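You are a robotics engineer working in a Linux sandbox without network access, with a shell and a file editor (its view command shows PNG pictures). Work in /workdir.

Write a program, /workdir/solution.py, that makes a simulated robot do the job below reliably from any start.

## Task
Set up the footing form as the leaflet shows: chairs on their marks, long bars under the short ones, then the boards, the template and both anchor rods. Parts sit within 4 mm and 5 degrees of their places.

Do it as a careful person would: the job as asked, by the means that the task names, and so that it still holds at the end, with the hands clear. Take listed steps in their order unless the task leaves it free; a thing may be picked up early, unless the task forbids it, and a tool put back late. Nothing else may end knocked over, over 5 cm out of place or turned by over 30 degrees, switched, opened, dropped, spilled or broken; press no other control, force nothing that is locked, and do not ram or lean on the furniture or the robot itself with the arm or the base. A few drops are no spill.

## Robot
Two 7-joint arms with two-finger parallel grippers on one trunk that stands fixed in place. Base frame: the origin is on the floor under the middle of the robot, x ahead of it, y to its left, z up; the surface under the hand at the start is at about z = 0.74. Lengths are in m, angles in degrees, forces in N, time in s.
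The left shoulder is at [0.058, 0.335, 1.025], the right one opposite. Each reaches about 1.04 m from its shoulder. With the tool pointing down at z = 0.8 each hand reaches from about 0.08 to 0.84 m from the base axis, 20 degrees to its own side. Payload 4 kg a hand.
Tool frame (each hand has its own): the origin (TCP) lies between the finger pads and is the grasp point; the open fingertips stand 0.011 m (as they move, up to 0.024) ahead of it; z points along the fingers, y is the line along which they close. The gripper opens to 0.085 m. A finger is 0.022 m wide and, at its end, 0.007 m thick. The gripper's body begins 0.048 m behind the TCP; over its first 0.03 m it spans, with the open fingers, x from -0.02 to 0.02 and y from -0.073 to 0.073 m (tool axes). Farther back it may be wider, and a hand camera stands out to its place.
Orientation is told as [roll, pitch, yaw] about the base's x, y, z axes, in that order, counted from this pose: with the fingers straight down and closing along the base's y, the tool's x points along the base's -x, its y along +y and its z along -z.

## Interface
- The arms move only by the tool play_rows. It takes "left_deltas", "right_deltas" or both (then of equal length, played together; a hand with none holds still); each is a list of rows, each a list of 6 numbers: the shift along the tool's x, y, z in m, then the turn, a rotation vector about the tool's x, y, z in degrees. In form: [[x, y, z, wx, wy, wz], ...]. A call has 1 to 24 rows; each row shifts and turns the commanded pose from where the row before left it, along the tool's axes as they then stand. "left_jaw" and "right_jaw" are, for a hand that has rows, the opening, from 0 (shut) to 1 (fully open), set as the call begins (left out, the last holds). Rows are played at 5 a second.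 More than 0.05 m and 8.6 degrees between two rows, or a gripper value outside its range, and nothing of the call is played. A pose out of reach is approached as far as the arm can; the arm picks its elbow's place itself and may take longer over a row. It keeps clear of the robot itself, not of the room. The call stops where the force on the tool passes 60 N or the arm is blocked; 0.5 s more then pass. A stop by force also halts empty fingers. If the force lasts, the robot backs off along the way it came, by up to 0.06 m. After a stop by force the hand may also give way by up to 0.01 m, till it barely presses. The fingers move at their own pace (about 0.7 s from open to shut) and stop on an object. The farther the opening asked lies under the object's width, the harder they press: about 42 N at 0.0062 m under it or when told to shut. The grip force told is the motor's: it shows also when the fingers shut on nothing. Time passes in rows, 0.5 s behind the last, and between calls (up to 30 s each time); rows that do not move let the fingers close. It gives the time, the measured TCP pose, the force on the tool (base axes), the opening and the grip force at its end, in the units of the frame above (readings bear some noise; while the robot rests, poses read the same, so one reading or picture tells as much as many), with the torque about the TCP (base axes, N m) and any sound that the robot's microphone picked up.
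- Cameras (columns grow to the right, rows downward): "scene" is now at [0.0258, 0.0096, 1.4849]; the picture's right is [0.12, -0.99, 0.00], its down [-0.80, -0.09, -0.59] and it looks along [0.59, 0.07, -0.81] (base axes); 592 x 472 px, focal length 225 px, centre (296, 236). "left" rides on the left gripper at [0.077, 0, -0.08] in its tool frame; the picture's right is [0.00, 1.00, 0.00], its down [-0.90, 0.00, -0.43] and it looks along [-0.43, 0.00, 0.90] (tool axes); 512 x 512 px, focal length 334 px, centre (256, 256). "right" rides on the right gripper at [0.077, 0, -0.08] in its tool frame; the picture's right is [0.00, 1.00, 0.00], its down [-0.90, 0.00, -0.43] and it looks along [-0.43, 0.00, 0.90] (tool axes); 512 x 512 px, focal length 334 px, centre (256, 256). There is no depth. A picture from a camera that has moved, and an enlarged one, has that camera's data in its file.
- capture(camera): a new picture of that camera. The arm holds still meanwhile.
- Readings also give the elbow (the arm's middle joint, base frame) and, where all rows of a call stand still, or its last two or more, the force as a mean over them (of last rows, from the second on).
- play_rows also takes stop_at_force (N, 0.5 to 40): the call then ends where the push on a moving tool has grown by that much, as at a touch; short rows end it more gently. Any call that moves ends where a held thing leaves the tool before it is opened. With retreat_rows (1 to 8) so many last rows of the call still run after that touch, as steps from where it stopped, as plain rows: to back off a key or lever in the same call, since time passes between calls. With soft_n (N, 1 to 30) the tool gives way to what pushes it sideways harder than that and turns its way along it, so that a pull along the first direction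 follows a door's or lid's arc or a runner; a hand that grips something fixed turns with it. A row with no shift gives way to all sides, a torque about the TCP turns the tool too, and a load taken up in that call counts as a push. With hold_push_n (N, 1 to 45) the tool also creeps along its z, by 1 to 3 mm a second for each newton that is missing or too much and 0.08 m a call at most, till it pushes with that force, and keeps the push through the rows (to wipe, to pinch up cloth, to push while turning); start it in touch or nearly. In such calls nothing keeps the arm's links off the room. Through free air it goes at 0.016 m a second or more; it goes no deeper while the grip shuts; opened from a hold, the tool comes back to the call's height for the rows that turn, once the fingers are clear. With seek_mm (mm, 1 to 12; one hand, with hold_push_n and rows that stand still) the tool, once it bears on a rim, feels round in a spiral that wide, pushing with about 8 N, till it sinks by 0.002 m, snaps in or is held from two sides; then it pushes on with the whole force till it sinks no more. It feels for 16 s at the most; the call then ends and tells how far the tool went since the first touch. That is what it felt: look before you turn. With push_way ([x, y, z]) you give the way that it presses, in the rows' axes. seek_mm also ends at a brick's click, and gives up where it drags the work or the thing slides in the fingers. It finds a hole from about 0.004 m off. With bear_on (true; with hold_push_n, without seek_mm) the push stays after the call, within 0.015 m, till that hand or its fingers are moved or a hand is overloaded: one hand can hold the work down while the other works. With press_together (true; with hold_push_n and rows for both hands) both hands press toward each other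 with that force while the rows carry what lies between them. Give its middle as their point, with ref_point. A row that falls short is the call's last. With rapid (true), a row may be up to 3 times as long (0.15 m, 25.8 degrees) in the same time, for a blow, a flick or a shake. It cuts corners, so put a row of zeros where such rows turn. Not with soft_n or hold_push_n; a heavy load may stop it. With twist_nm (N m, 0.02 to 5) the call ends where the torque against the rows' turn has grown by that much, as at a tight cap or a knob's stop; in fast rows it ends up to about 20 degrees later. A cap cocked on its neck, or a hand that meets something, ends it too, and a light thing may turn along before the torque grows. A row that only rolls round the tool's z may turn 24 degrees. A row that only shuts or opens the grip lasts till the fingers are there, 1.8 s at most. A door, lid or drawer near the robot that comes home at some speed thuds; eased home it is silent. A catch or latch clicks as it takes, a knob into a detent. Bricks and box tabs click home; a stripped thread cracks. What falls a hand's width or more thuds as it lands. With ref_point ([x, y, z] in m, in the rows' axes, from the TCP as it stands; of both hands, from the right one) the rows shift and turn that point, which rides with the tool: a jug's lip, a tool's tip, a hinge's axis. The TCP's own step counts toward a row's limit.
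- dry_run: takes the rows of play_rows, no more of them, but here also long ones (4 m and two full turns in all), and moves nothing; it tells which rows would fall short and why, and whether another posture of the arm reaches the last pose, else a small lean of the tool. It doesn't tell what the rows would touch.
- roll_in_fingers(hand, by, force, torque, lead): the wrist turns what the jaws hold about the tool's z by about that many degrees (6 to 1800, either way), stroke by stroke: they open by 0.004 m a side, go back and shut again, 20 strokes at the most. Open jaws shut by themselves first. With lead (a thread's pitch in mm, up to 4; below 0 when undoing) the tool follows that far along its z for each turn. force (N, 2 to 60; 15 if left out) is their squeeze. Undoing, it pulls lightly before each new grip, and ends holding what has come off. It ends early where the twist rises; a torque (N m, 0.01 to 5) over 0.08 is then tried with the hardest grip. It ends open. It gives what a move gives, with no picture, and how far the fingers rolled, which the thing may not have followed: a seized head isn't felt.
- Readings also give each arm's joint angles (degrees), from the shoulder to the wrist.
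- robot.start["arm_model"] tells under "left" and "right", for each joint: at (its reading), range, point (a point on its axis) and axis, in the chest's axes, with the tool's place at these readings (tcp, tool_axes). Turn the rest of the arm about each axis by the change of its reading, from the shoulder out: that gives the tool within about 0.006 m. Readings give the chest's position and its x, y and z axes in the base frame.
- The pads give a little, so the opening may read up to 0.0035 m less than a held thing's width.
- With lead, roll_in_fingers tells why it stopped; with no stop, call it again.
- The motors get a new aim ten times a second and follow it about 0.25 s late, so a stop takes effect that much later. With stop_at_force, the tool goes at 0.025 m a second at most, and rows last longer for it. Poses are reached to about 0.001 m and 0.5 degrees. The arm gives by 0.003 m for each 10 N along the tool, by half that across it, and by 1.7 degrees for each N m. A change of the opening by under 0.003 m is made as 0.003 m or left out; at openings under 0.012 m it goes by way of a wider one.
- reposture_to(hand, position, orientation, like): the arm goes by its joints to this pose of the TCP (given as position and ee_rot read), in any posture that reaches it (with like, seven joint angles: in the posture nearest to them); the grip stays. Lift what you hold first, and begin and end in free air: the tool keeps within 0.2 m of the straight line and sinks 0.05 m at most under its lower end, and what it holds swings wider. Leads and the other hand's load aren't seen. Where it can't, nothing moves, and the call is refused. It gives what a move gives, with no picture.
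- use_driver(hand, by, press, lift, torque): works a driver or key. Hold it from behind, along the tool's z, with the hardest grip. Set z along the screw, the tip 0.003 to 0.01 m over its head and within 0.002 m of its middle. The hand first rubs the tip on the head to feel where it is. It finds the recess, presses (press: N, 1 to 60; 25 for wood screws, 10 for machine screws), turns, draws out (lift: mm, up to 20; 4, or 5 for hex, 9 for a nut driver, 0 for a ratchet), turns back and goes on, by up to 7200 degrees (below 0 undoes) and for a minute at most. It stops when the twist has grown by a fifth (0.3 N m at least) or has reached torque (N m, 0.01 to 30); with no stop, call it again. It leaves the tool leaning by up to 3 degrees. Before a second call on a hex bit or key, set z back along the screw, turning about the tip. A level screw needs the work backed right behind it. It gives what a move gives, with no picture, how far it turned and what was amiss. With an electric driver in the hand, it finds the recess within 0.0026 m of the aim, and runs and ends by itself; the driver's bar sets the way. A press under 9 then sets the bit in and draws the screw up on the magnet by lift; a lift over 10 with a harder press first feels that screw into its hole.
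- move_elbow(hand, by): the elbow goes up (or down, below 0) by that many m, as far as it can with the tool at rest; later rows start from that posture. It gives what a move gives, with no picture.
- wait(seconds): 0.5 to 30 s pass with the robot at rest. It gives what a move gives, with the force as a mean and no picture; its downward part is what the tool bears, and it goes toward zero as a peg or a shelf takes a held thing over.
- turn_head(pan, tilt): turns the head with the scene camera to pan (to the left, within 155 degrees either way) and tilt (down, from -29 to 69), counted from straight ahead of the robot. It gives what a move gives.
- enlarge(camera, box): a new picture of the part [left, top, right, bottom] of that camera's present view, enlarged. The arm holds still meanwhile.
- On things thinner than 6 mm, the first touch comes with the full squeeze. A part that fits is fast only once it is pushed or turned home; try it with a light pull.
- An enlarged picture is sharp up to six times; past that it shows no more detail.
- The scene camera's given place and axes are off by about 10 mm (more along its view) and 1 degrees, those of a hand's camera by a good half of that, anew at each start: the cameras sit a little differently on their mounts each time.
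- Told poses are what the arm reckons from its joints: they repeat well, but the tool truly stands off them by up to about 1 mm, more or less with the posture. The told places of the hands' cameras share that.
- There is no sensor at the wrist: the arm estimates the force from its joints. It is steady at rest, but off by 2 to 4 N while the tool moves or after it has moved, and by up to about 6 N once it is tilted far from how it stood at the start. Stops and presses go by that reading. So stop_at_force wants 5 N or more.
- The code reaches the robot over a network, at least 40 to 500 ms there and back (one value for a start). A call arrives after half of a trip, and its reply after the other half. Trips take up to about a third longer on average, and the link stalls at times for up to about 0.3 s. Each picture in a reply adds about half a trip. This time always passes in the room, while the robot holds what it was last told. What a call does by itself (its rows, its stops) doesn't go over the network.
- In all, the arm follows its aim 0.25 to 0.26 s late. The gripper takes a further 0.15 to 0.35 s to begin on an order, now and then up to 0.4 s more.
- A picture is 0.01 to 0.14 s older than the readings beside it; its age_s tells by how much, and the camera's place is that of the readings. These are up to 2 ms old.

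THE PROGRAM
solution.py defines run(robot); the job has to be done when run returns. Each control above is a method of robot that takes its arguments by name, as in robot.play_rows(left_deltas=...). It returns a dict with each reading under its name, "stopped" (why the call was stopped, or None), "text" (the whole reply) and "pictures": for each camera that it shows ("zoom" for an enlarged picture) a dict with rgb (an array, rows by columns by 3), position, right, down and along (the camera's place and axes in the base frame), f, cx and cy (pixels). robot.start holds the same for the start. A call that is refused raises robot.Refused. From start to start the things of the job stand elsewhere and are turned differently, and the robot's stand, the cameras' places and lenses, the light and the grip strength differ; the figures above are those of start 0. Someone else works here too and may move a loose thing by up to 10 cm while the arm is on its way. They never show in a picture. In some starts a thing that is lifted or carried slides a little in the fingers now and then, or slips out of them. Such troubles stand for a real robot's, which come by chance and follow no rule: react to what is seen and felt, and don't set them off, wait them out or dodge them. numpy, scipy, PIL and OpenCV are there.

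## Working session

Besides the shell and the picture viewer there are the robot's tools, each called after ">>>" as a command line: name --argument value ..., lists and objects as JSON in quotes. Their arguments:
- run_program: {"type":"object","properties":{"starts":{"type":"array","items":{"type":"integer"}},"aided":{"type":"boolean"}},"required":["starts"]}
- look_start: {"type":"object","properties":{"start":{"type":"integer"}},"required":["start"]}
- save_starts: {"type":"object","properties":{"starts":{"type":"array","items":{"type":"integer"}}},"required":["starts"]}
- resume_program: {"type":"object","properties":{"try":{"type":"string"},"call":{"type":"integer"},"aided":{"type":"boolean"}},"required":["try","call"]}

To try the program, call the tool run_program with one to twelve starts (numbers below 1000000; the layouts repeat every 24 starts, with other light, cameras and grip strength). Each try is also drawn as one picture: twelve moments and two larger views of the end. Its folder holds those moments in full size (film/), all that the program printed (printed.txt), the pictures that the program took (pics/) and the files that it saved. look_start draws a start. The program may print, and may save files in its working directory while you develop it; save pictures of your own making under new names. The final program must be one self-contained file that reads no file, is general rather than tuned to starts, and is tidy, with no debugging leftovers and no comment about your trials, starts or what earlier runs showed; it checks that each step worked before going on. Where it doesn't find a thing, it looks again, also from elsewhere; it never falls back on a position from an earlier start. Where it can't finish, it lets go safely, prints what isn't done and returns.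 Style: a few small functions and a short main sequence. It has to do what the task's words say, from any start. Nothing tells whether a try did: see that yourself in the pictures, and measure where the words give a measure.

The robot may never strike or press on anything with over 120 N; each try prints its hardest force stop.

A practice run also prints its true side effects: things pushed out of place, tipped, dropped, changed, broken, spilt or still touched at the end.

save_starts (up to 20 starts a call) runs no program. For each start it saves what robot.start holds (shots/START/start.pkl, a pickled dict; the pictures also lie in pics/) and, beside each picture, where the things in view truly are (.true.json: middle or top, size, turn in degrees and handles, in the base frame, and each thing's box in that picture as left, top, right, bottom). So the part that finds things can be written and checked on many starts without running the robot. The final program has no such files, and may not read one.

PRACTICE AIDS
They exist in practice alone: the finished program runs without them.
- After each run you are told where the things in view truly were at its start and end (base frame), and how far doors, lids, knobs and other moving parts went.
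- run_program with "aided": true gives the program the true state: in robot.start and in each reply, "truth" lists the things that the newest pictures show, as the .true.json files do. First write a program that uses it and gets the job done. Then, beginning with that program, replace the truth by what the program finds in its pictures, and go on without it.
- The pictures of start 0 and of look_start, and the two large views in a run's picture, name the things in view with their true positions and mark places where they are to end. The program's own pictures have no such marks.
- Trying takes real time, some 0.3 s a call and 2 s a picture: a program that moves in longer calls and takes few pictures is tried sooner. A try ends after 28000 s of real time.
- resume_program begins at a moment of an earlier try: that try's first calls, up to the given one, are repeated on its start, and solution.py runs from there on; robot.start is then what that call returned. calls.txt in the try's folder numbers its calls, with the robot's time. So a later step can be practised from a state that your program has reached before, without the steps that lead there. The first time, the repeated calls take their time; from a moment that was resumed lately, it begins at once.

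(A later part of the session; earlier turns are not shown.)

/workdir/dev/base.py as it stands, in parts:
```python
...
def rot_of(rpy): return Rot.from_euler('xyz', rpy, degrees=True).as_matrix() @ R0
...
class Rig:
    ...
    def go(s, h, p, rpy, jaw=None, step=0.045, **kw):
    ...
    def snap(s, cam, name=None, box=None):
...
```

>>> run_program --starts '[0]' --aided true

```text
start 0: the program ran to its end; ended at 8 s after 11 calls; force stops 0; side effects: none; picture: runs/004_start0/film.png
truly, at the start (base frame, m): casting board middle [0.63, 0.11, 0.753], turned -92.0 degrees; bar chair middle [0.474, -0.285, 0.77], turned -23.0 degrees; bar chair middle [0.594, -0.378, 0.77], turned -84.0 degrees; bar chair middle [0.646, -0.458, 0.77], turned 108.0 degrees; bar chair middle [0.852, -0.188, 0.77], turned 54.0 degrees; long rebar middle [0.585, -0.132, 0.759], turned 0.0 degrees; long rebar middle [0.585, -0.216, 0.759], turned 0.0 degrees; short rebar middle [0.585, -0.174, 0.759], turned 0.0 degrees; short rebar middle [0.718, -0.359, 0.746], turned 105.0 degrees; short form board middle [0.654, 0.333, 0.792], turned -1.0 degrees; short form board middle [0.64, 0.384, 0.792], turned -1.0 degrees; long form board middle [0.645, 0.429, 0.784], turned 3.0 degrees; long form board middle [0.627, 0.475, 0.784], turned 0.0 degrees; anchor template middle [0.65, 0.59, 0.749], turned 156.0 degrees; anchor rod middle [0.83, 0.051, 0.753], turned 9.0 degrees; anchor rod middle [0.801, -0.406, 0.753], turned -20.0 degrees
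truly, at the end (base frame, m): casting board middle [0.63, 0.11, 0.753], turned -92.0 degrees; bar chair middle [0.474, -0.285, 0.77], turned -23.0 degrees; bar chair middle [0.594, -0.378, 0.77], turned -84.0 degrees; bar chair middle [0.852, -0.188, 0.77], turned 54.0 degrees; long rebar middle [0.585, -0.132, 0.759], turned 0.0 degrees; long rebar middle [0.585, -0.216, 0.759], turned 0.0 degrees; short rebar middle [0.585, -0.174, 0.759], turned 0.0 degrees; short rebar middle [0.718, -0.359, 0.746], turned 105.0 degrees; short form board middle [0.654, 0.333, 0.792], turned -1.0 degrees; short form board middle [0.64, 0.384, 0.792], turned -1.0 degrees; long form board middle [0.645, 0.429, 0.784], turned 3.0 degrees; long form board middle [0.627, 0.475, 0.784], turned 0.0 degrees; anchor template middle [0.65, 0.59, 0.749], turned 156.0 degrees; anchor rod middle [0.83, 0.051, 0.753], turned 9.0 degrees; footing leaflet middle [1.013, 0.144, 0.873], turned -99.0 degrees; rod block middle [0.76, -0.195, 0.76], turned -90.0 degrees
[{"name": "casting board", "centre": [0.63, 0.11, 0.753], "size": [0.37, 0.315, 0.026], "yaw": -92.0, "tilt": 0, "foot_top_z": [0.74, 0.766]}, {"name": "bar chair", "centre": [0.474, -0.285, 0.77], "size": [0.04, 0.04, 0.06], "yaw": -23.0, "tilt": 0, "foot_top_z": [0.74, 0.8]}, {"name": "bar chair", "centre": [0.594, -0.378, 0.77], "size": [0.04, 0.04, 0.06], "yaw": -84.0, "tilt": 0, "foot_top_z": [0.74, 0.8]}, {"name": "bar chair", "centre": [0.646, -0.458, 0.77], "size": [0.04, 0.04, 0.06], "yaw": 108.0, "tilt": 0, "foot_top_z": [0.74, 0.8]}, {"name": "bar chair", "centre": [0.852, -0.188, 0
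left go [0.45 0.45 1.1 ] -> [0.4497, 0.45, 1.1006] [-0.1, -0.1, 0.0] [0.1, -2.8, -0.3] 0.0851 [-62.6, 28.0, -74.3, 80.1, 26.8, 91.4, 171.0] t 2.0 []
time: 2.0
left_position: [0.4497, 0.45, 1.1006]
left_ee_rot: [-0.1, -0.1, 0.0]
left_force: [0.1, -2.8, -0.3]
left_moment: [0.29, -0.04, 0.0]
left_opening: 0.0851
left_grip_force: 0.1
left_joint angles: [-62.6, 28.0, -74.3, 80.1, 26.8, 91.4, 171.0]
left_elbow: [0.1399, 0.505, 1.399]
right_position: [0.4817, -0.251, 1.0145]
right_ee_rot: [0.0, 0.0, 0.0]
right_force: [-0.5, 0.2, 0.0]
right_moment: [-0.04, -0.08, -0.04]
right_opening: 0.0851
right_grip_force: 0.1
right_joint angles: [-25.1, 27.1, -53.9, 89.2, 22.3, 75.3, 148.4]
right_elbow: [0.226, -0.416, 1.402]
left joints allow a turn about the tool's z of: [30.0, -360.0]
chest position: [0.0002, -0.0, 1.0247]
chest axes: [[1.0, 0.0001, 0.0], [-0.0001, 1.0, 0.0], [0.0, 0.0, 1.0]]
head pan, tilt: [6.7, 53.7]
dict_keys(['stopped', 'text', 'time', 'left_position', 'left_ee_rot', 'left_force', 'left_moment', 'left_opening', 'left_grip_force', 'left_joint angles', 'left_elbow', 'right_position', 'right_ee_rot', 'right_force', 'right_moment', 'right_opening', 'right_grip_force', 'right_joint angles', 'right_elbow', "left joints allow a turn about the tool's z of", 'chest position', 'chest axes', 'head pan, tilt', 'truth', 'pictures'])
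right go [0.8  0.08 0.98] -> [0.7996, 0.0797, 0.9804] [0.0, -40.1, -0.1] [2.8, -0.7, 2.3] 0.0851 [30.1, 62.5, -29.9, 32.4, 57.8, 62.1, 125.9] t 5.9 []
taken dict_keys(['stopped', 'text', 'taken', 'truth', 'pictures'])
```

```bash
cd /workdir; ls -R runs/004_start0 | head -60; cat runs/004_start0/calls.txt
```

```text
runs/004_start0:
boards_s.pkl
boards_s.png
calls.txt
film
film.png
leaf0.pkl
leaf0.png
leaf1.pkl
leaf1.png
leaf2.pkl
leaf2.png
leaf3.pkl
leaf3.png
leaf4.pkl
leaf4.png
leaf_s.pkl
leaf_s.png
pics
printed.txt
right_s.pkl
right_s.png
solution.py

runs/004_start0/film:
00_0s.png
01_0s.png
02_0s.png
03_6s.png
04_6s.png
05_6s.png
06_6s.png
07_6s.png
08_6s.png
09_8s.png
10_8s.png
11_8s.png

runs/004_start0/pics:
000_left.json
000_left.png
000_right.json
000_right.png
000_scene.json
000_scene.png
002_zoom.json
002_zoom.png
003_zoom.json
003_zoom.png
004_zoom.json
004_zoom.png
007_right.json
007_right.png
008_zoom.json
008_zoom.png
009_zoom.json
009_zoom.png
010_zoom.json
010_zoom.png
011_zoom.json
1 2.0 s play_rows
2 2.2 s enlarge
3 2.5 s enlarge
4 2.8 s enlarge
5 5.9 s play_rows
6 6.1 s capture
7 6.4 s enlarge
8 6.7 s enlarge
9 7.0 s enlarge
10 7.3 s enlarge
11 7.5 s capture
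```

View /workdir/runs/004_start0/film.png

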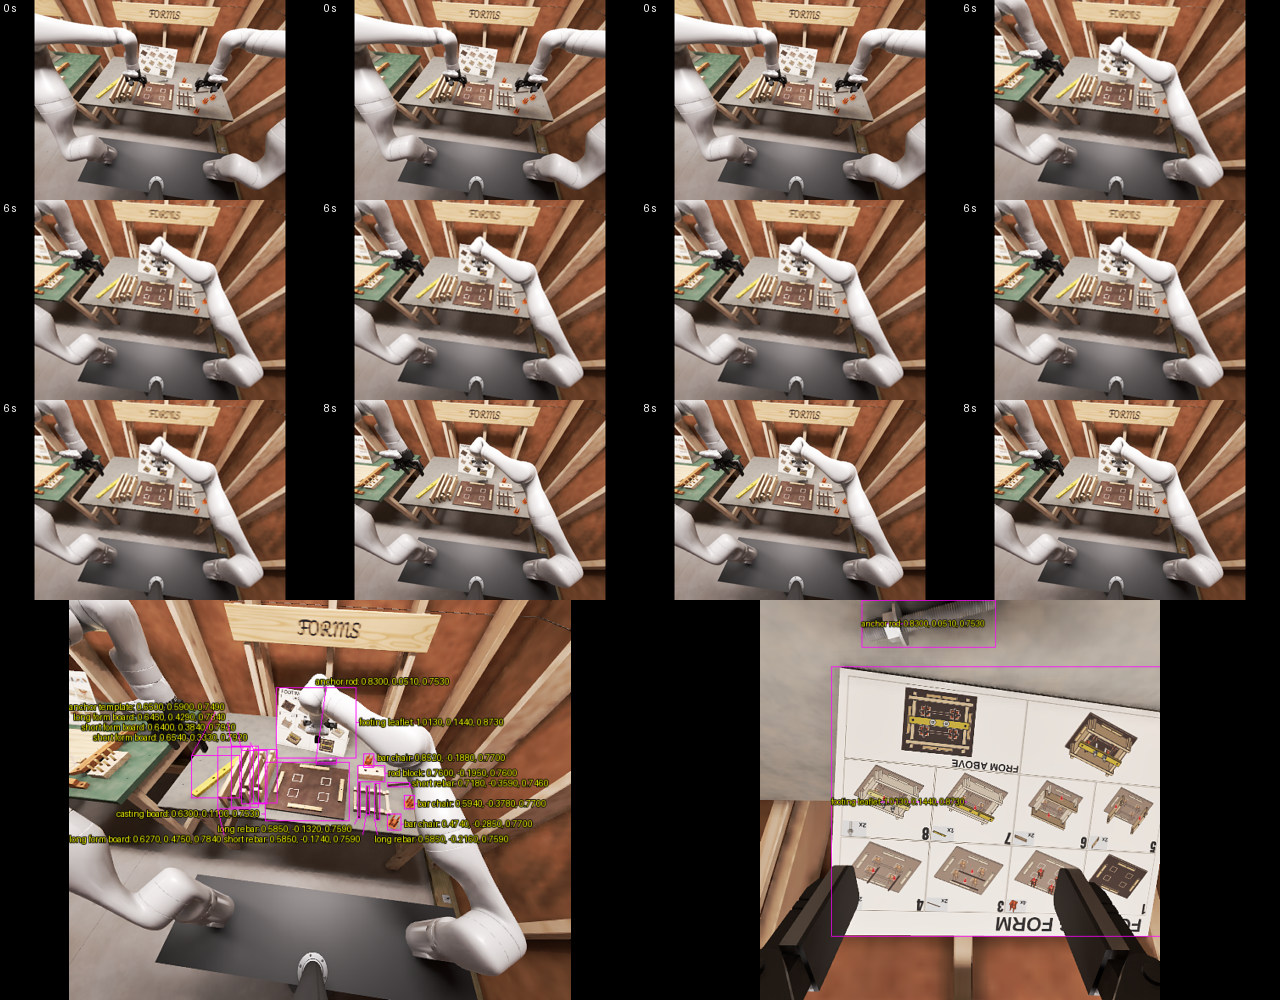

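```bash
cd /workdir; python3 - <<'E'
import cv2,numpy as np
d='runs/004_start0/'
L=[cv2.imread(d+f'leaf{i}.png') for i in range(1,5)]
print(L[0].shape)
g=np.vstack([np.hstack(L[:2]),np.hstack(L[2:])])[::-1,::-1]
cv2.imwrite('pics/leaf.png',g)
print([cv2.imread(d+n+'.png').shape for n in ['leaf_s','boards_s','right_s']])
E
```

```text
(512, 512, 3)
[(472, 592, 3), (472, 592, 3), (472, 592, 3)]
```

View /workdir/pics/leaf.png

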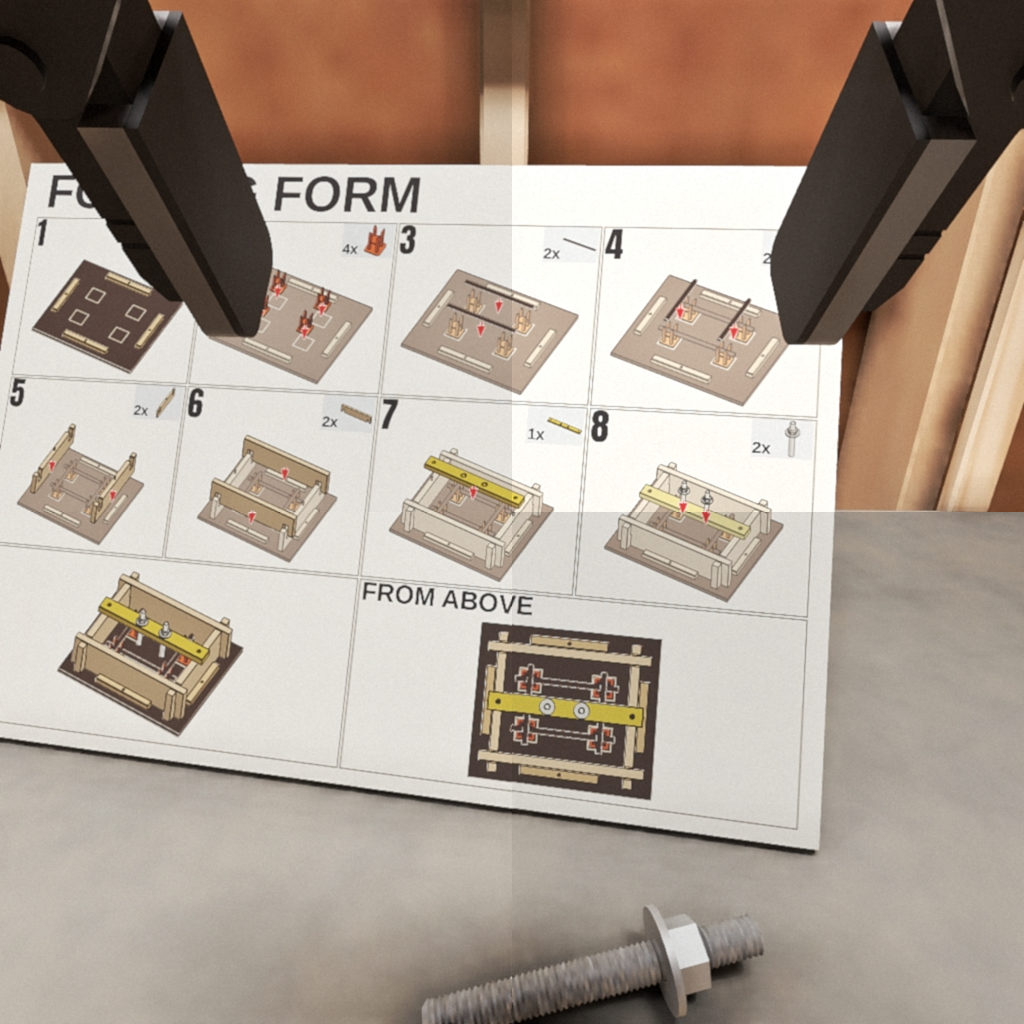

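View /workdir/runs/004_start0/boards_s.png

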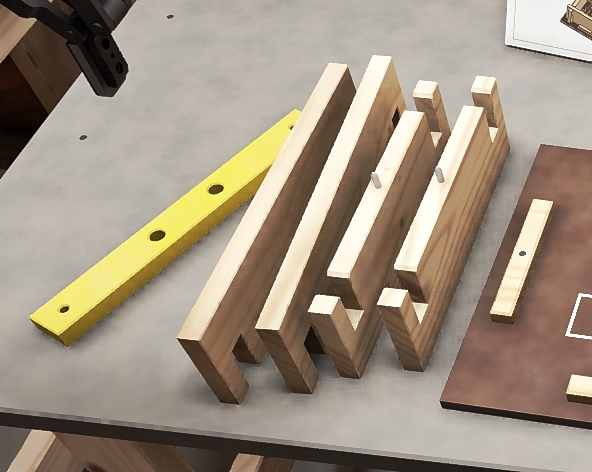

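View /workdir/runs/004_start0/right_s.png

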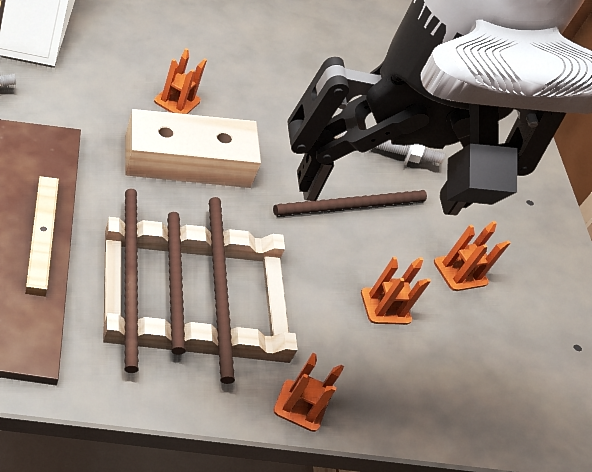

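```bash
cd /workdir; python3 - <<'E'
import json,pickle,collections
S=collections.defaultdict(collections.Counter); K=set()
for i in range(24):
  for c in ['scene','left','right']:
    d=json.load(open(f'shots/{i}/pics/000_{c}.true.json'))
    for t in d['things']:
        S[t['name']][tuple(t['size'])]+=1; K|=set(t)
  d=json.load(open(f'shots/{i}/pics/000_scene.true.json'))
  s=pickle.load(open(f'shots/{i}/start.pkl','rb'))
  print(i,d['things'][0]['foot_top_z'],d['things'][0]['yaw'],d['things'][0]['centre'],len(d['things']),[ (c,p['f'],p['rgb'].shape[:2]) for c,p in s['pictures'].items()], s['pictures']['scene']['position'])
  if i>=20: print('; '.join(f"{t['name'].replace('form board','FB').replace('anchor ','').replace('rebar','RB').replace('bar chair','ch')} {t['centre'][0]:.2f},{t['centre'][1]:.2f},{t['centre'][2]:.3f} y{t['yaw']:.0f}"+(f" t{t['tilt']}" if t['tilt'] else '') for t in d['things']))
for k,v in S.items(): print(k,dict(v))
print(K)
E
cat dev/base.py > solution.py; cat >> solution.py <<'E'
def run(robot):
    g = Rig(robot)
    g.go('left', [0.45, 0.45, 1.1], [0,0,0])
    g.go('right', [0.80, 0.12, 1.02], [0,-50,0])
    g.snap('right','leaf0')
    g.go('right', [0.80, 0.08, 0.98], [0,-40,0])
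    for i,b in enumerate([[170,95,290,215],[380,130,490,240],[400,230,510,340],[310,220,420,330],[205,215,315,325],[105,205,215,315],[115,300,225,410],[210,305,320,415]]):
        g.snap('right',f'leaf{i+1}',b)
    g.go('right', [0.63, 0.11, 1.0], [0,25,0])
    g.snap('right','cb')
    g.go('right', [0.594, -0.378, 0.95], [0,25,0])
    g.go('right', [0.58, -0.378, 0.88], [0,25.4,6])
    g.snap('right','ch0'); g.snap('right','ch1',[156,56,356,256])
    g.go('right', [0.55, -0.378, 0.95], [0,0,6])
    g.go('right', [0.52, -0.373, 0.83], [0,-30,6])
    g.snap('right','ch2'); g.snap('right','ch3',[156,156,356,356])
    g.go('right', [0.55, -0.378, 0.95], [0,0,6])
    g.go('right', [0.80, -0.406, 0.92], [0,0,0])
    g.snap('right','rod0')
    g.go('right', [0.68, -0.19, 0.92], [0,0,0])
    g.snap('right','rack0')
    g.go('left', [0.66, 0.42, 1.05], [0,25.4,0])
    g.snap('left','fb0')
    g.go('left', [0.66, 0.59, 0.98], [0,25.4,0])
    g.snap('left','tp0')
    g.go('right', [0.45, -0.3, 1.0], [0,0,0])
    g.go('left', [0.654, 0.15, 1.0], [0,0,0])
    g.go('left', [0.654, 0.12, 0.92], [0,-25,90])
    g.snap('left','fb1')
E
```

```text
0 [0.74, 0.766] -92.0 [0.63, 0.11, 0.753] 16 [('scene', 224.6, (472, 592)), ('right', 334.1, (512, 512)), ('left', 334.1, (512, 512))] [0.0258 0.0096 1.4849]
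1 [0.74, 0.766] -86.0 [0.645, 0.051, 0.753] 16 [('scene', 222.7, (472, 592)), ('right', 334.1, (512, 512)), ('left', 334.1, (512, 512))] [2.5800e-02 3.0000e-04 1.4842e+00]
2 [0.74, 0.766] 2.0 [0.66, -0.032, 0.753] 16 [('scene', 230.4, (472, 592)), ('right', 334.1, (512, 512)), ('left', 334.1, (512, 512))] [ 0.0309 -0.0067  1.491 ]
3 [0.74, 0.766] -87.0 [0.641, -0.043, 0.753] 16 [('scene', 271.1, (472, 592)), ('right', 334.1, (512, 512)), ('left', 334.1, (512, 512))] [ 0.031 -0.003  1.491]
4 [0.74, 0.766] -90.0 [0.611, 0.017, 0.753] 16 [('scene', 288.9, (472, 592)), ('right', 334.1, (512, 512)), ('left', 334.1, (512, 512))] [0.029  0.0027 1.4882]
5 [0.74, 0.766] -88.0 [0.615, -0.005, 0.753] 16 [('scene', 295.3, (472, 592)), ('right', 334.1, (512, 512)), ('left', 334.1, (512, 512))] [0.0382 0.0036 1.502 ]
6 [0.74, 0.766] -88.0 [0.624, 0.113, 0.753] 16 [('scene', 252.4, (472, 592)), ('right', 334.1, (512, 512)), ('left', 334.1, (512, 512))] [ 0.032  -0.0031  1.4921]
7 [0.74, 0.766] -90.0 [0.64, 0.1, 0.753] 16 [('scene', 269.6, (472, 592)), ('right', 334.1, (512, 512)), ('left', 334.1, (512, 512))] [0.0296 0.0096 1.4897]
8 [0.74, 0.766] -86.0 [0.676, 0.105, 0.753] 16 [('scene', 285.1, (472, 592)), ('right', 334.1, (512, 512)), ('left', 334.1, (512, 512))] [0.02   0.0071 1.4784]
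9 [0.74, 0.766] -89.0 [0.612, -0.084, 0.753] 16 [('scene', 235.0, (472, 592)), ('right', 334.1, (512, 512)), ('left', 334.1, (512, 512))] [ 0.0302 -0.0078  1.4902]
10 [0.74, 0.766] -89.0 [0.682, -0.003, 0.753] 16 [('scene', 261.3, (472, 592)), ('right', 334.1, (512, 512)), ('left', 334.1, (512, 512))] [ 0.0305 -0.0042  1.4902]
11 [0.74, 0.766] -93.0 [0.642, 0.109, 0.753] 16 [('scene', 275.0, (472, 592)), ('right', 334.1, (512, 512)), ('left', 334.1, (512, 512))] [0.0209 0.0044 1.479 ]
12 [0.74, 0.766] -89.0 [0.621, 0.111, 0.753] 16 [('scene', 286.6, (472, 592)), ('right', 334.1, (512, 512)), ('left', 334.1, (512, 512))] [0.0279 0.0032 1.4868]
13 [0.74, 0.766] -89.0 [0.627, 0.042, 0.753] 16 [('scene', 253.7, (472, 592)), ('right', 334.1, (512, 512)), ('left', 334.1, (512, 512))] [0.0283 0.0101 1.488 ]
14 [0.74, 0.766] 180.0 [0.695, -0.023, 0.753] 16 [('scene', 258.5, (472, 592)), ('right', 334.1, (512, 512)), ('left', 334.1, (512, 512))] [ 0.0287 -0.0126  1.489 ]
15 [0.74, 0.766] -86.0 [0.667, 0.104, 0.753] 16 [('scene', 234.6, (472, 592)), ('right', 334.1, (512, 512)), ('left', 334.1, (512, 512))] [3.0200e-02 1.0000e-04 1.4897e+00]
16 [0.74, 0.766] -86.0 [0.636, 0.053, 0.753] 16 [('scene', 255.0, (472, 592)), ('right', 334.1, (512, 512)), ('left', 334.1, (512, 512))] [0.0268 0.0096 1.486 ]
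17 [0.74, 0.766] -91.0 [0.658, 0.097, 0.753] 16 [('scene', 287.1, (472, 592)), ('right', 334.1, (512, 512)), ('left', 334.1, (512, 512))] [0.0367 0.0096 1.5003]
18 [0.74, 0.766] -95.0 [0.639, -0.045, 0.753] 16 [('scene', 224.3, (472, 592)), ('right', 334.1, (512, 512)), ('left', 334.1, (512, 512))] [0.0267 0.002  1.4853]
19 [0.74, 0.766] -91.0 [0.646, 0.096, 0.753] 16 [('scene', 270.4, (472, 592)), ('right', 334.1, (512, 512)), ('left', 334.1, (512, 512))] [0.0275 0.0093 1.4868]
20 [0.74, 0.766] 5.0 [0.654, -0.011, 0.753] 16 [('scene', 226.5, (472, 592)), ('right', 334.1, (512, 512)), ('left', 334.1, (512, 512))] [0.0282 0.0044 1.4873]
casting board 0.65,-0.01,0.753 y5; ch 0.60,-0.51,0.770 y-141; ch 0.79,-0.55,0.770 y-104; ch 0.58,-0.44,0.770 y-11; ch 0.51,-0.47,0.770 y-164; long RB 0.57,-0.24,0.759 y7 t3; long RB 0.59,-0.33,0.759 y7 t3; short RB 0.86,-0.43,0.746 y120; short RB 0.59,-0.37,0.759 y7 t3; short FB 0.67,0.20,0.792 y-1; short FB 0.61,0.29,0.792 y3; long FB 0.66,0.34,0.784 y1; long FB 0.63,0.38,0.784 y0; template 0.64,0.50,0.749 y154; rod 0.91,-0.23,0.753 y40 t83; rod 0.67,-0.50,0.753 y-147 t83
21 [0.74, 0.766] -92.0 [0.628, 0.049, 0.753] 16 [('scene', 228.0, (472, 592)), ('right', 334.1, (512, 512)), ('left', 334.1, (512, 512))] [ 3.0300e-02 -1.1000e-03  1.4898e+00]
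casting board 0.63,0.05,0.753 y-92; ch 0.53,-0.44,0.770 y88; ch 0.56,-0.38,0.770 y-84; ch 0.73,-0.37,0.770 y-108; ch 0.92,-0.28,0.770 y30; long RB 0.57,-0.19,0.759 y0 t3; long RB 0.77,-0.43,0.746 y-3; short RB 0.57,-0.23,0.759 y0 t3; short RB 0.57,-0.31,0.759 y0 t3; short FB 0.63,0.29,0.792 y2; short FB 0.63,0.34,0.792 y3; long FB 0.65,0.39,0.784 y1; long FB 0.64,0.43,0.784 y0; template 0.68,0.52,0.749 y176; rod 0.59,-0.45,0.753 y27 t83; rod 0.81,-0.22,0.753 y175 t83
22 [0.74, 0.766] 0.0 [0.648, 0.046, 0.753] 16 [('scene', 256.9, (472, 592)), ('right', 334.1, (512, 512)), ('left', 334.1, (512, 512))] [0.034  0.0074 1.4954]
casting board 0.65,0.05,0.753 y0; ch 0.59,-0.46,0.770 y-70; ch 0.80,-0.21,0.770 y73; ch 0.51,-0.43,0.770 y-50; ch 0.84,-0.43,0.770 y-53; long RB 0.58,-0.17,0.759 y-3 t3; long RB 0.58,-0.26,0.759 y-3 t3; short RB 0.44,-0.17,0.746 y89; short RB 0.57,-0.30,0.759 y-3 t3; short FB 0.61,0.27,0.792 y-3; short FB 0.65,0.33,0.792 y1; long FB 0.65,0.38,0.784 y-2; long FB 0.64,0.43,0.784 y-5; template 0.62,0.59,0.749 y-171; rod 0.70,-0.43,0.753 y-2 t83; rod 0.78,-0.29,0.753 y5 t83
23 [0.74, 0.766] -88.0 [0.626, 0.061, 0.753] 16 [('scene', 284.0, (472, 592)), ('right', 334.1, (512, 512)), ('left', 334.1, (512, 512))] [3.270e-02 2.000e-04 1.493e+00]
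casting board 0.63,0.06,0.753 y-88; ch 0.91,-0.32,0.770 y27; ch 0.58,-0.42,0.770 y19; ch 0.76,-0.35,0.770 y-165; long RB 0.59,-0.19,0.759 y3 t3; long RB 0.60,-0.27,0.759 y3 t3; short RB 0.60,-0.23,0.759 y3 t3; short RB 0.60,-0.31,0.759 y3 t3; short FB 0.59,0.28,0.792 y-1; short FB 0.69,0.34,0.792 y-1; long FB 0.62,0.39,0.784 y-1; long FB 0.64,0.43,0.784 y0; template 0.70,0.52,0.749 y-174; rod 0.82,-0.25,0.753 y177 t83; rod 0.82,-0.15,0.753 y69 t83; bar rest 0.60,-0.25,0.751 y-87
casting board {(0.37, 0.315, 0.026): 72}
bar chair {(0.04, 0.04, 0.06): 285}
long rebar {(0.21, 0.013, 0.013): 144}
short rebar {(0.16, 0.013, 0.013): 144}
short form board {(0.282, 0.019, 0.105): 144}
long form board {(0.333, 0.019, 0.089): 144}
anchor template {(0.316, 0.038, 0.019): 72}
anchor rod {(0.032, 0.032, 0.115): 144}
bar rest {(0.17, 0.134, 0.022): 3}
{'size', 'centre', 'tilt', 'yaw', 'foot_top_z', 'name', 'box'}
```

>>> run_program --starts '[0]' --aided true

```text
start 0: the program ran to its end; ended at 43 s after 35 calls; force stops 0; side effects: none; picture: runs/005_start0/film.png
truly, at the start (base frame, m): casting board middle [0.63, 0.11, 0.753], turned -92.0 degrees; bar chair middle [0.474, -0.285, 0.77], turned -23.0 degrees; bar chair middle [0.594, -0.378, 0.77], turned -84.0 degrees; bar chair middle [0.646, -0.458, 0.77], turned 108.0 degrees; bar chair middle [0.852, -0.188, 0.77], turned 54.0 degrees; long rebar middle [0.585, -0.132, 0.759], turned 0.0 degrees; long rebar middle [0.585, -0.216, 0.759], turned 0.0 degrees; short rebar middle [0.585, -0.174, 0.759], turned 0.0 degrees; short rebar middle [0.718, -0.359, 0.746], turned 105.0 degrees; short form board middle [0.654, 0.333, 0.792], turned -1.0 degrees; short form board middle [0.64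, 0.384, 0.792], turned -1.0 degrees; long form board middle [0.645, 0.429, 0.784], turned 3.0 degrees; long form board middle [0.627, 0.475, 0.784], turned 0.0 degrees; anchor template middle [0.65, 0.59, 0.749], turned 156.0 degrees; anchor rod middle [0.83, 0.051, 0.753], turned 9.0 degrees; anchor rod middle [0.801, -0.406, 0.753], turned -20.0 degrees
truly, at the end (base frame, m): casting board middle [0.63, 0.11, 0.753], turned -92.0 degrees; bar chair middle [0.474, -0.285, 0.77], turned -23.0 degrees; bar chair middle [0.594, -0.378, 0.77], turned -84.0 degrees; bar chair middle [0.646, -0.458, 0.77], turned 108.0 degrees; bar chair middle [0.852, -0.188, 0.77], turned 54.0 degrees; long rebar middle [0.585, -0.132, 0.759], turned 0.0 degrees; long rebar middle [0.585, -0.216, 0.759], turned 0.0 degrees; short rebar middle [0.585, -0.174, 0.759], turned 0.0 degrees; short rebar middle [0.718, -0.359, 0.746], turned 105.0 degrees; short form board middle [0.654, 0.333, 0.792], turned -1.0 degrees; short form board middle [0.64, 0.384, 0.792], turned -1.0 degrees; long form board middle [0.645, 0.429, 0.784], turned 3.0 degrees; long form board middle [0.627, 0.475, 0.784], turned 0.0 degrees; anchor template middle [0.65, 0.59, 0.749], turned 156.0 degrees; anchor rod middle [0.83, 0.051, 0.753], turned 9.0 degrees; anchor rod middle [0.801, -0.406, 0.753], turned -20.0 degrees
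left go [0.45 0.45 1.1 ] -> [0.4498, 0.4501, 1.0993] [0.0, 0.0, 0.0] [-0.2, -0.4, 1.0] 0.0851 [-62.4, 28.1, -74.1, 80.2, 26.9, 91.3, 171.0] t 2.6 []
right go [0.8  0.12 1.02] -> [0.8007, 0.1202, 1.0198] [0.2, -49.9, 0.0] [2.9, -0.3, 2.3] 0.0851 [35.2, 61.3, -26.1, 33.8, 65.6, 58.3, 117.2] t 6.2 []
right go [0.8  0.08 0.98] -> [0.7999, 0.0804, 0.9805] [-0.3, -40.3, -0.1] [2.3, -0.2, 1.0] 0.0851 [30.2, 62.8, -30.6, 32.1, 58.9, 62.5, 125.6] t 8.3 []
right go [0.63 0.11 1.  ] -> [0.7677, 0.0849, 0.9846] [0.0, -28.4, 0.0] [1.1, 0.2, 0.6] 0.0851 [35.9, 71.3, -35.8, 2.4, 52.3, 83.8, 144.2] t 12.6 []
right go [ 0.594 -0.378  0.95 ] -> [0.5936, -0.3792, 0.949] [0.5, 24.8, 0.0] [-1.2, -0.8, -0.7] 0.0851 [-15.6, 61.8, -43.7, 36.8, 32.9, 114.2, 170.1] t 16.3 []
right go [ 0.58  -0.378  0.88 ] -> [0.5805, -0.3783, 0.8806] [-0.3, 25.7, 5.9] [-0.2, -0.4, 1.6] 0.0851 [-17.0, 63.5, -43.4, 48.7, 35.2, 104.2, 171.2] t 17.4 []
right go [ 0.55  -0.378  0.95 ] -> [0.5496, -0.3769, 0.9494] [-0.4, -0.2, 6.1] [-0.3, 0.8, -0.4] 0.0851 [-36.1, 40.4, -55.0, 84.4, 34.2, 72.7, 163.5] t 19.4 []
right go [ 0.52  -0.373  0.83 ] -> [0.5205, -0.3728, 0.8297] [0.3, -30.0, 5.9] [1.2, 0.8, 0.4] 0.0851 [-47.9, 41.4, -52.0, 129.5, 113.3, 24.0, 89.5] t 21.9 []
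right go [ 0.55  -0.378  0.95 ] -> [0.5498, -0.3775, 0.9507] [0.3, 0.1, 6.0] [0.3, 0.2, -0.5] 0.0851 [-39.1, 43.8, -62.2, 83.7, 38.8, 76.0, 160.2] t 25.2 []
right go [ 0.8   -0.406  0.92 ] -> [0.7501, -0.4016, 0.9262] [-0.1, -0.1, 1.1] [-0.3, -1.1, -0.1] 0.0851 [-13.1, 73.5, -86.9, 18.1, 81.9, 104.6, 175.5] t 28.6 []
right go [ 0.68 -0.19  0.92] -> [0.6798, -0.1894, 0.9192] [-0.4, -0.1, -0.1] [1.5, 0.2, 1.2] 0.0851 [-7.6, 72.3, -90.2, 48.5, 77.0, 102.0, 137.7] t 30.6 []
left go [0.66 0.42 1.05] -> [0.5771, 0.4313, 1.0693] [0.2, 15.3, 0.2] [-1.4, 0.4, 0.0] 0.0851 [-22.3, 50.3, -48.0, 36.0, 34.7, 117.6, 175.2] t 33.6 []
left go [0.66 0.59 0.98] -> [0.5781, 0.4346, 1.0659] [0.1, 15.3, 0.2] [0.6, -2.9, 0.8] 0.0851 [-22.6, 50.6, -47.9, 36.2, 34.8, 117.2, 175.5] t 34.8 []
right go [ 0.45 -0.3   1.  ] -> [0.45, -0.3, 1.0001] [-0.2, -0.1, 0.0] [-1.1, -1.3, 1.6] 0.0851 [-42.1, 57.9, -106.0, 97.7, 55.7, 99.3, 117.0] t 37.1 []
left go [0.654 0.15  1.   ] -> [0.654, 0.1503, 1.0] [0.2, 0.0, 0.1] [2.6, -2.2, -0.2] 0.0851 [2.6, 52.9, -47.2, 42.7, 36.1, 94.4, 147.3] t 39.2 []
left go [0.654 0.12  0.92 ] -> [0.6535, 0.1191, 0.9201] [-0.3, -24.9, 90.0] [1.2, 0.1, -1.0] 0.0851 [25.0, 62.9, -20.2, 32.4, 38.5, 100.6, 55.7] t 42.4 []
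```

```bash
cd /workdir; cat > dev/mont.py <<'E'
import cv2,numpy as np,sys
def mont(files,out,cols=3,size=512,flip=False):
    L=[]
    for f in files:
        a=cv2.imread(f) if isinstance(f,str) else f
        if a is None: print('missing',f); a=np.zeros((size,size,3),np.uint8)
        s=size/max(a.shape[:2]); a=cv2.resize(a,None,fx=s,fy=s,interpolation=cv2.INTER_AREA)
        if flip: a=a[::-1,::-1]
        b=np.zeros((size,size,3),np.uint8); b[:a.shape[0],:a.shape[1]]=a[:size,:size]
        if isinstance(f,str): cv2.putText(b,f.split('/')[-1][:-4],(4,14),0,0.5,(0,255,0),1)
        L.append(b)
    while len(L)%cols: L.append(L[0]*0)
    cv2.imwrite(out,np.vstack([np.hstack(L[i:i+cols]) for i in range(0,len(L),cols)]))
if __name__=='__main__':
    mont(sys.argv[4:],sys.argv[1],int(sys.argv[2]),int(sys.argv[3]))
E
python3 - <<'E'
import sys; sys.path.insert(0,'dev')
from mont import mont
d='runs/005_start0/'
mont([d+f'leaf{i}.png' for i in [1,2,3,4,5,6,7,8,0]],'pics/m1.png',flip=True)
mont([d+f'{n}.png' for n in ['ch0','ch1','ch2','ch3','rod0','rack0','fb0','fb1','cb']],'pics/m2.png')
E
```

```text
(no output)
```

View /workdir/pics/m1.png

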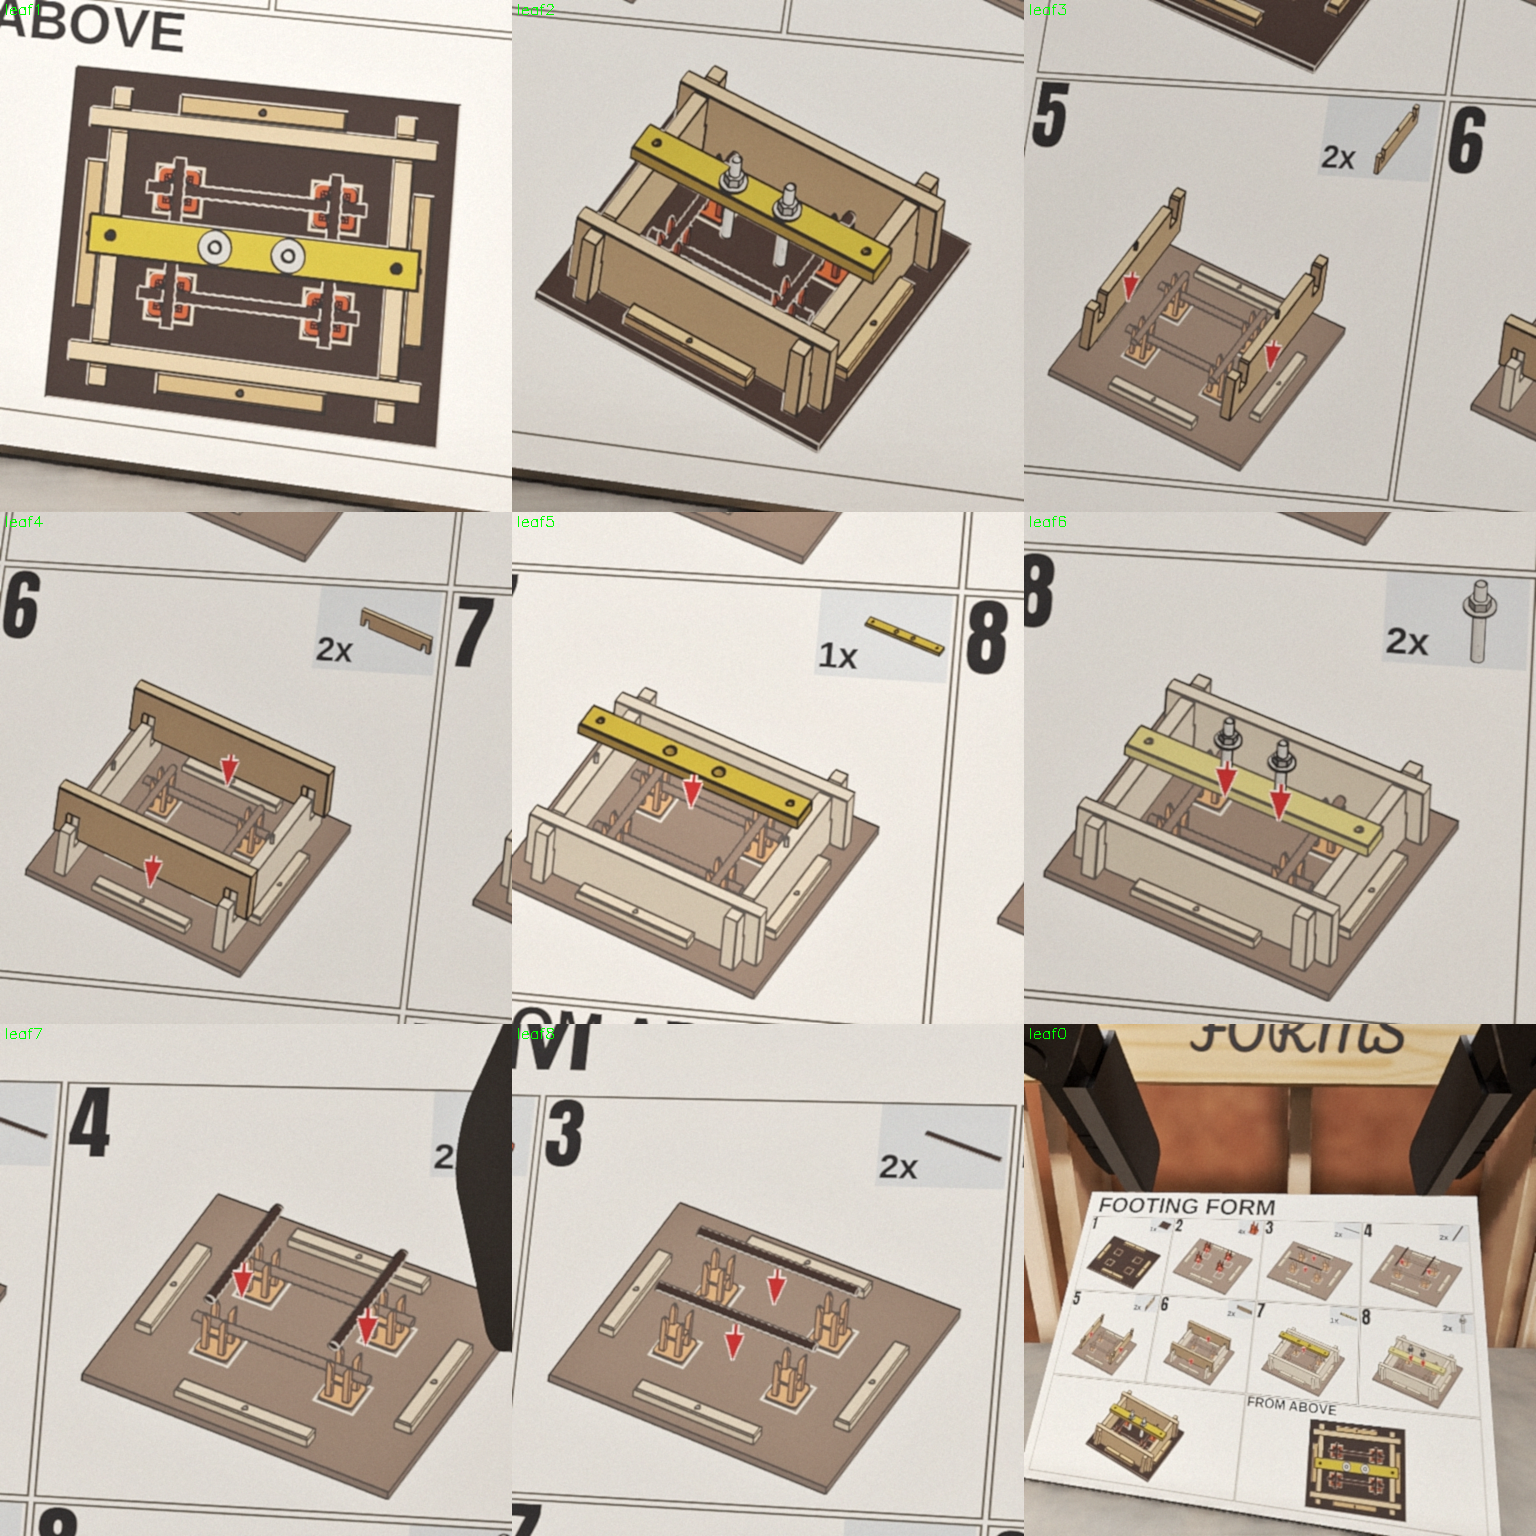

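View /workdir/pics/m2.png

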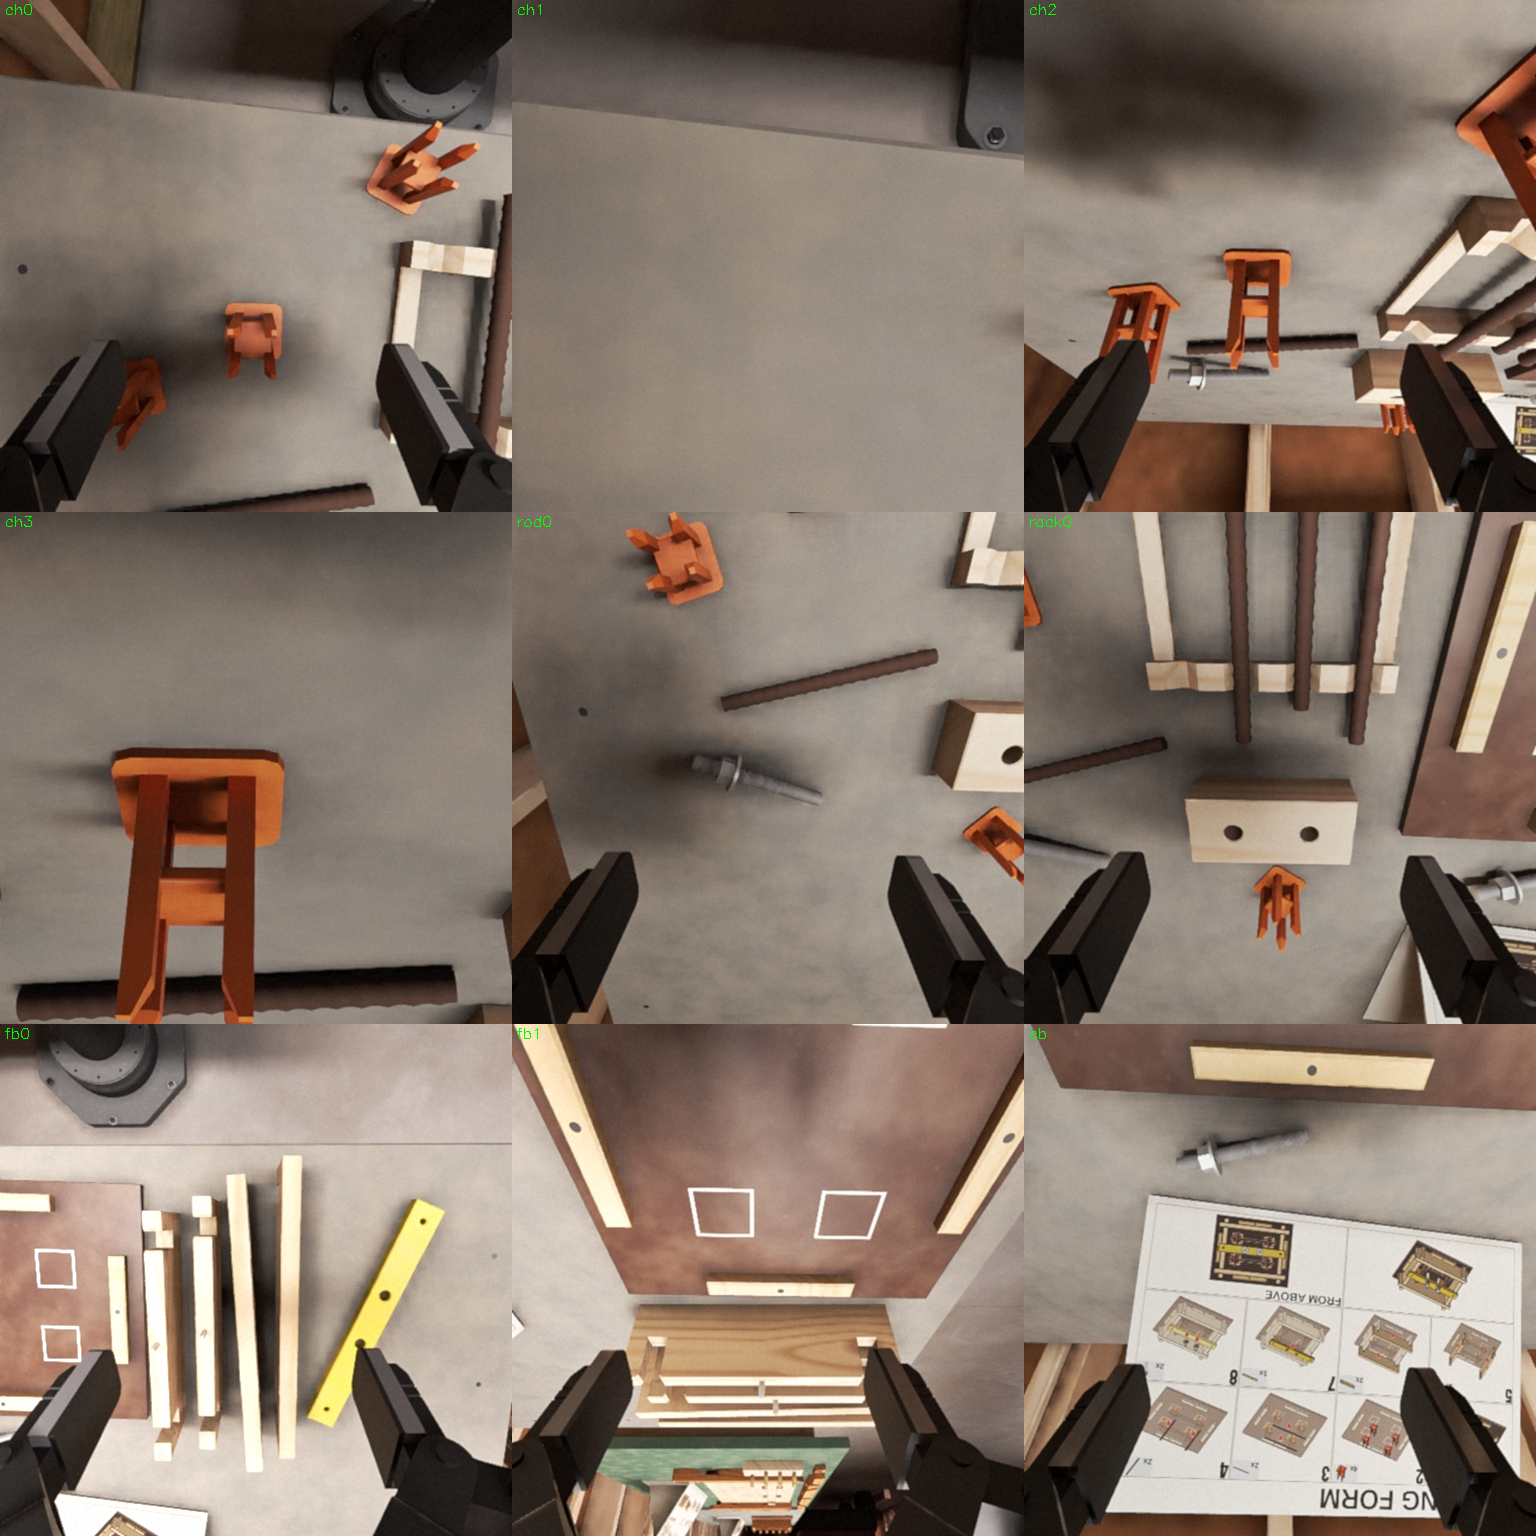

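```bash
cd /workdir
cat dev/base.py > solution.py; cat >> solution.py <<'E'
def aim(target, dist, yaw, tilt, az):
    """tool pose whose camera looks at target; tool leans by tilt toward azimuth az"""
    a = np.radians(az)
    R = Rot.from_rotvec(np.radians(tilt)*np.array([np.sin(a), -np.cos(a), 0])).as_matrix() @ rot_of([0,0,yaw])
    cam = np.array(target) - dist * R @ np.array([-0.4298,0,0.9029])
    return cam - R @ np.array([0.077,0,-0.08]), R
def turn(g,h,p,y0,y1):
    g.go(h,p,[0,0,(y0+y1)/2]); g.go(h,p,[0,0,y1])
def run(robot):
    g = Rig(robot)
    c=[0.63,0.11,0.753]
    print(robot.dry_run(left_deltas=[[-0.2,0,0,0,0,0],[-0.2,0,0,0,0,0],[0.3,0,0,0,0,170]]))
    print(robot.dry_run(left_deltas=[[0,0,0,0,0,-90],[0,0,0,0,0,-90],[0,0,0,0,0,-90]]))
    g.go('right',[0.4,-0.45,1.05],[0,0,0])
    i=0
    for h,sg in (('left',1),('right',1)):
        az = -20 if h=='left' else 35
        for yaw,tilt,d in [(0,0,0.33),(45,5,0.3),(90,10,0.33),(135,20,0.28),(180,25,0.34),(180,35,0.2),(225,25,0.3),(270,20,0.33)]:
            p,R=aim(c,d,yaw*sg,tilt,az)
            g.go(h,p,R); g.snap(h,f'cal_{h}{i}'); i+=1
        if h=='left':
            g.go(h,[0.5,0.3,1.05],[0,0,180]); g.go('left',[0.35,0.5,1.05],[0,0,180])
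    g.go('right',[0.5,-0.3,1.05],[0,0,180]); g.go('right',[0.35,-0.5,1.05],[0,0,180])
    g.snap('scene','s0'); g.snap('scene','cal_scene',[220,180,340,276]); g.snap('scene','s_left',[130,160,260,264]); g.snap('scene','s_right',[320,170,450,274])
E
```

```text
(no output)
```

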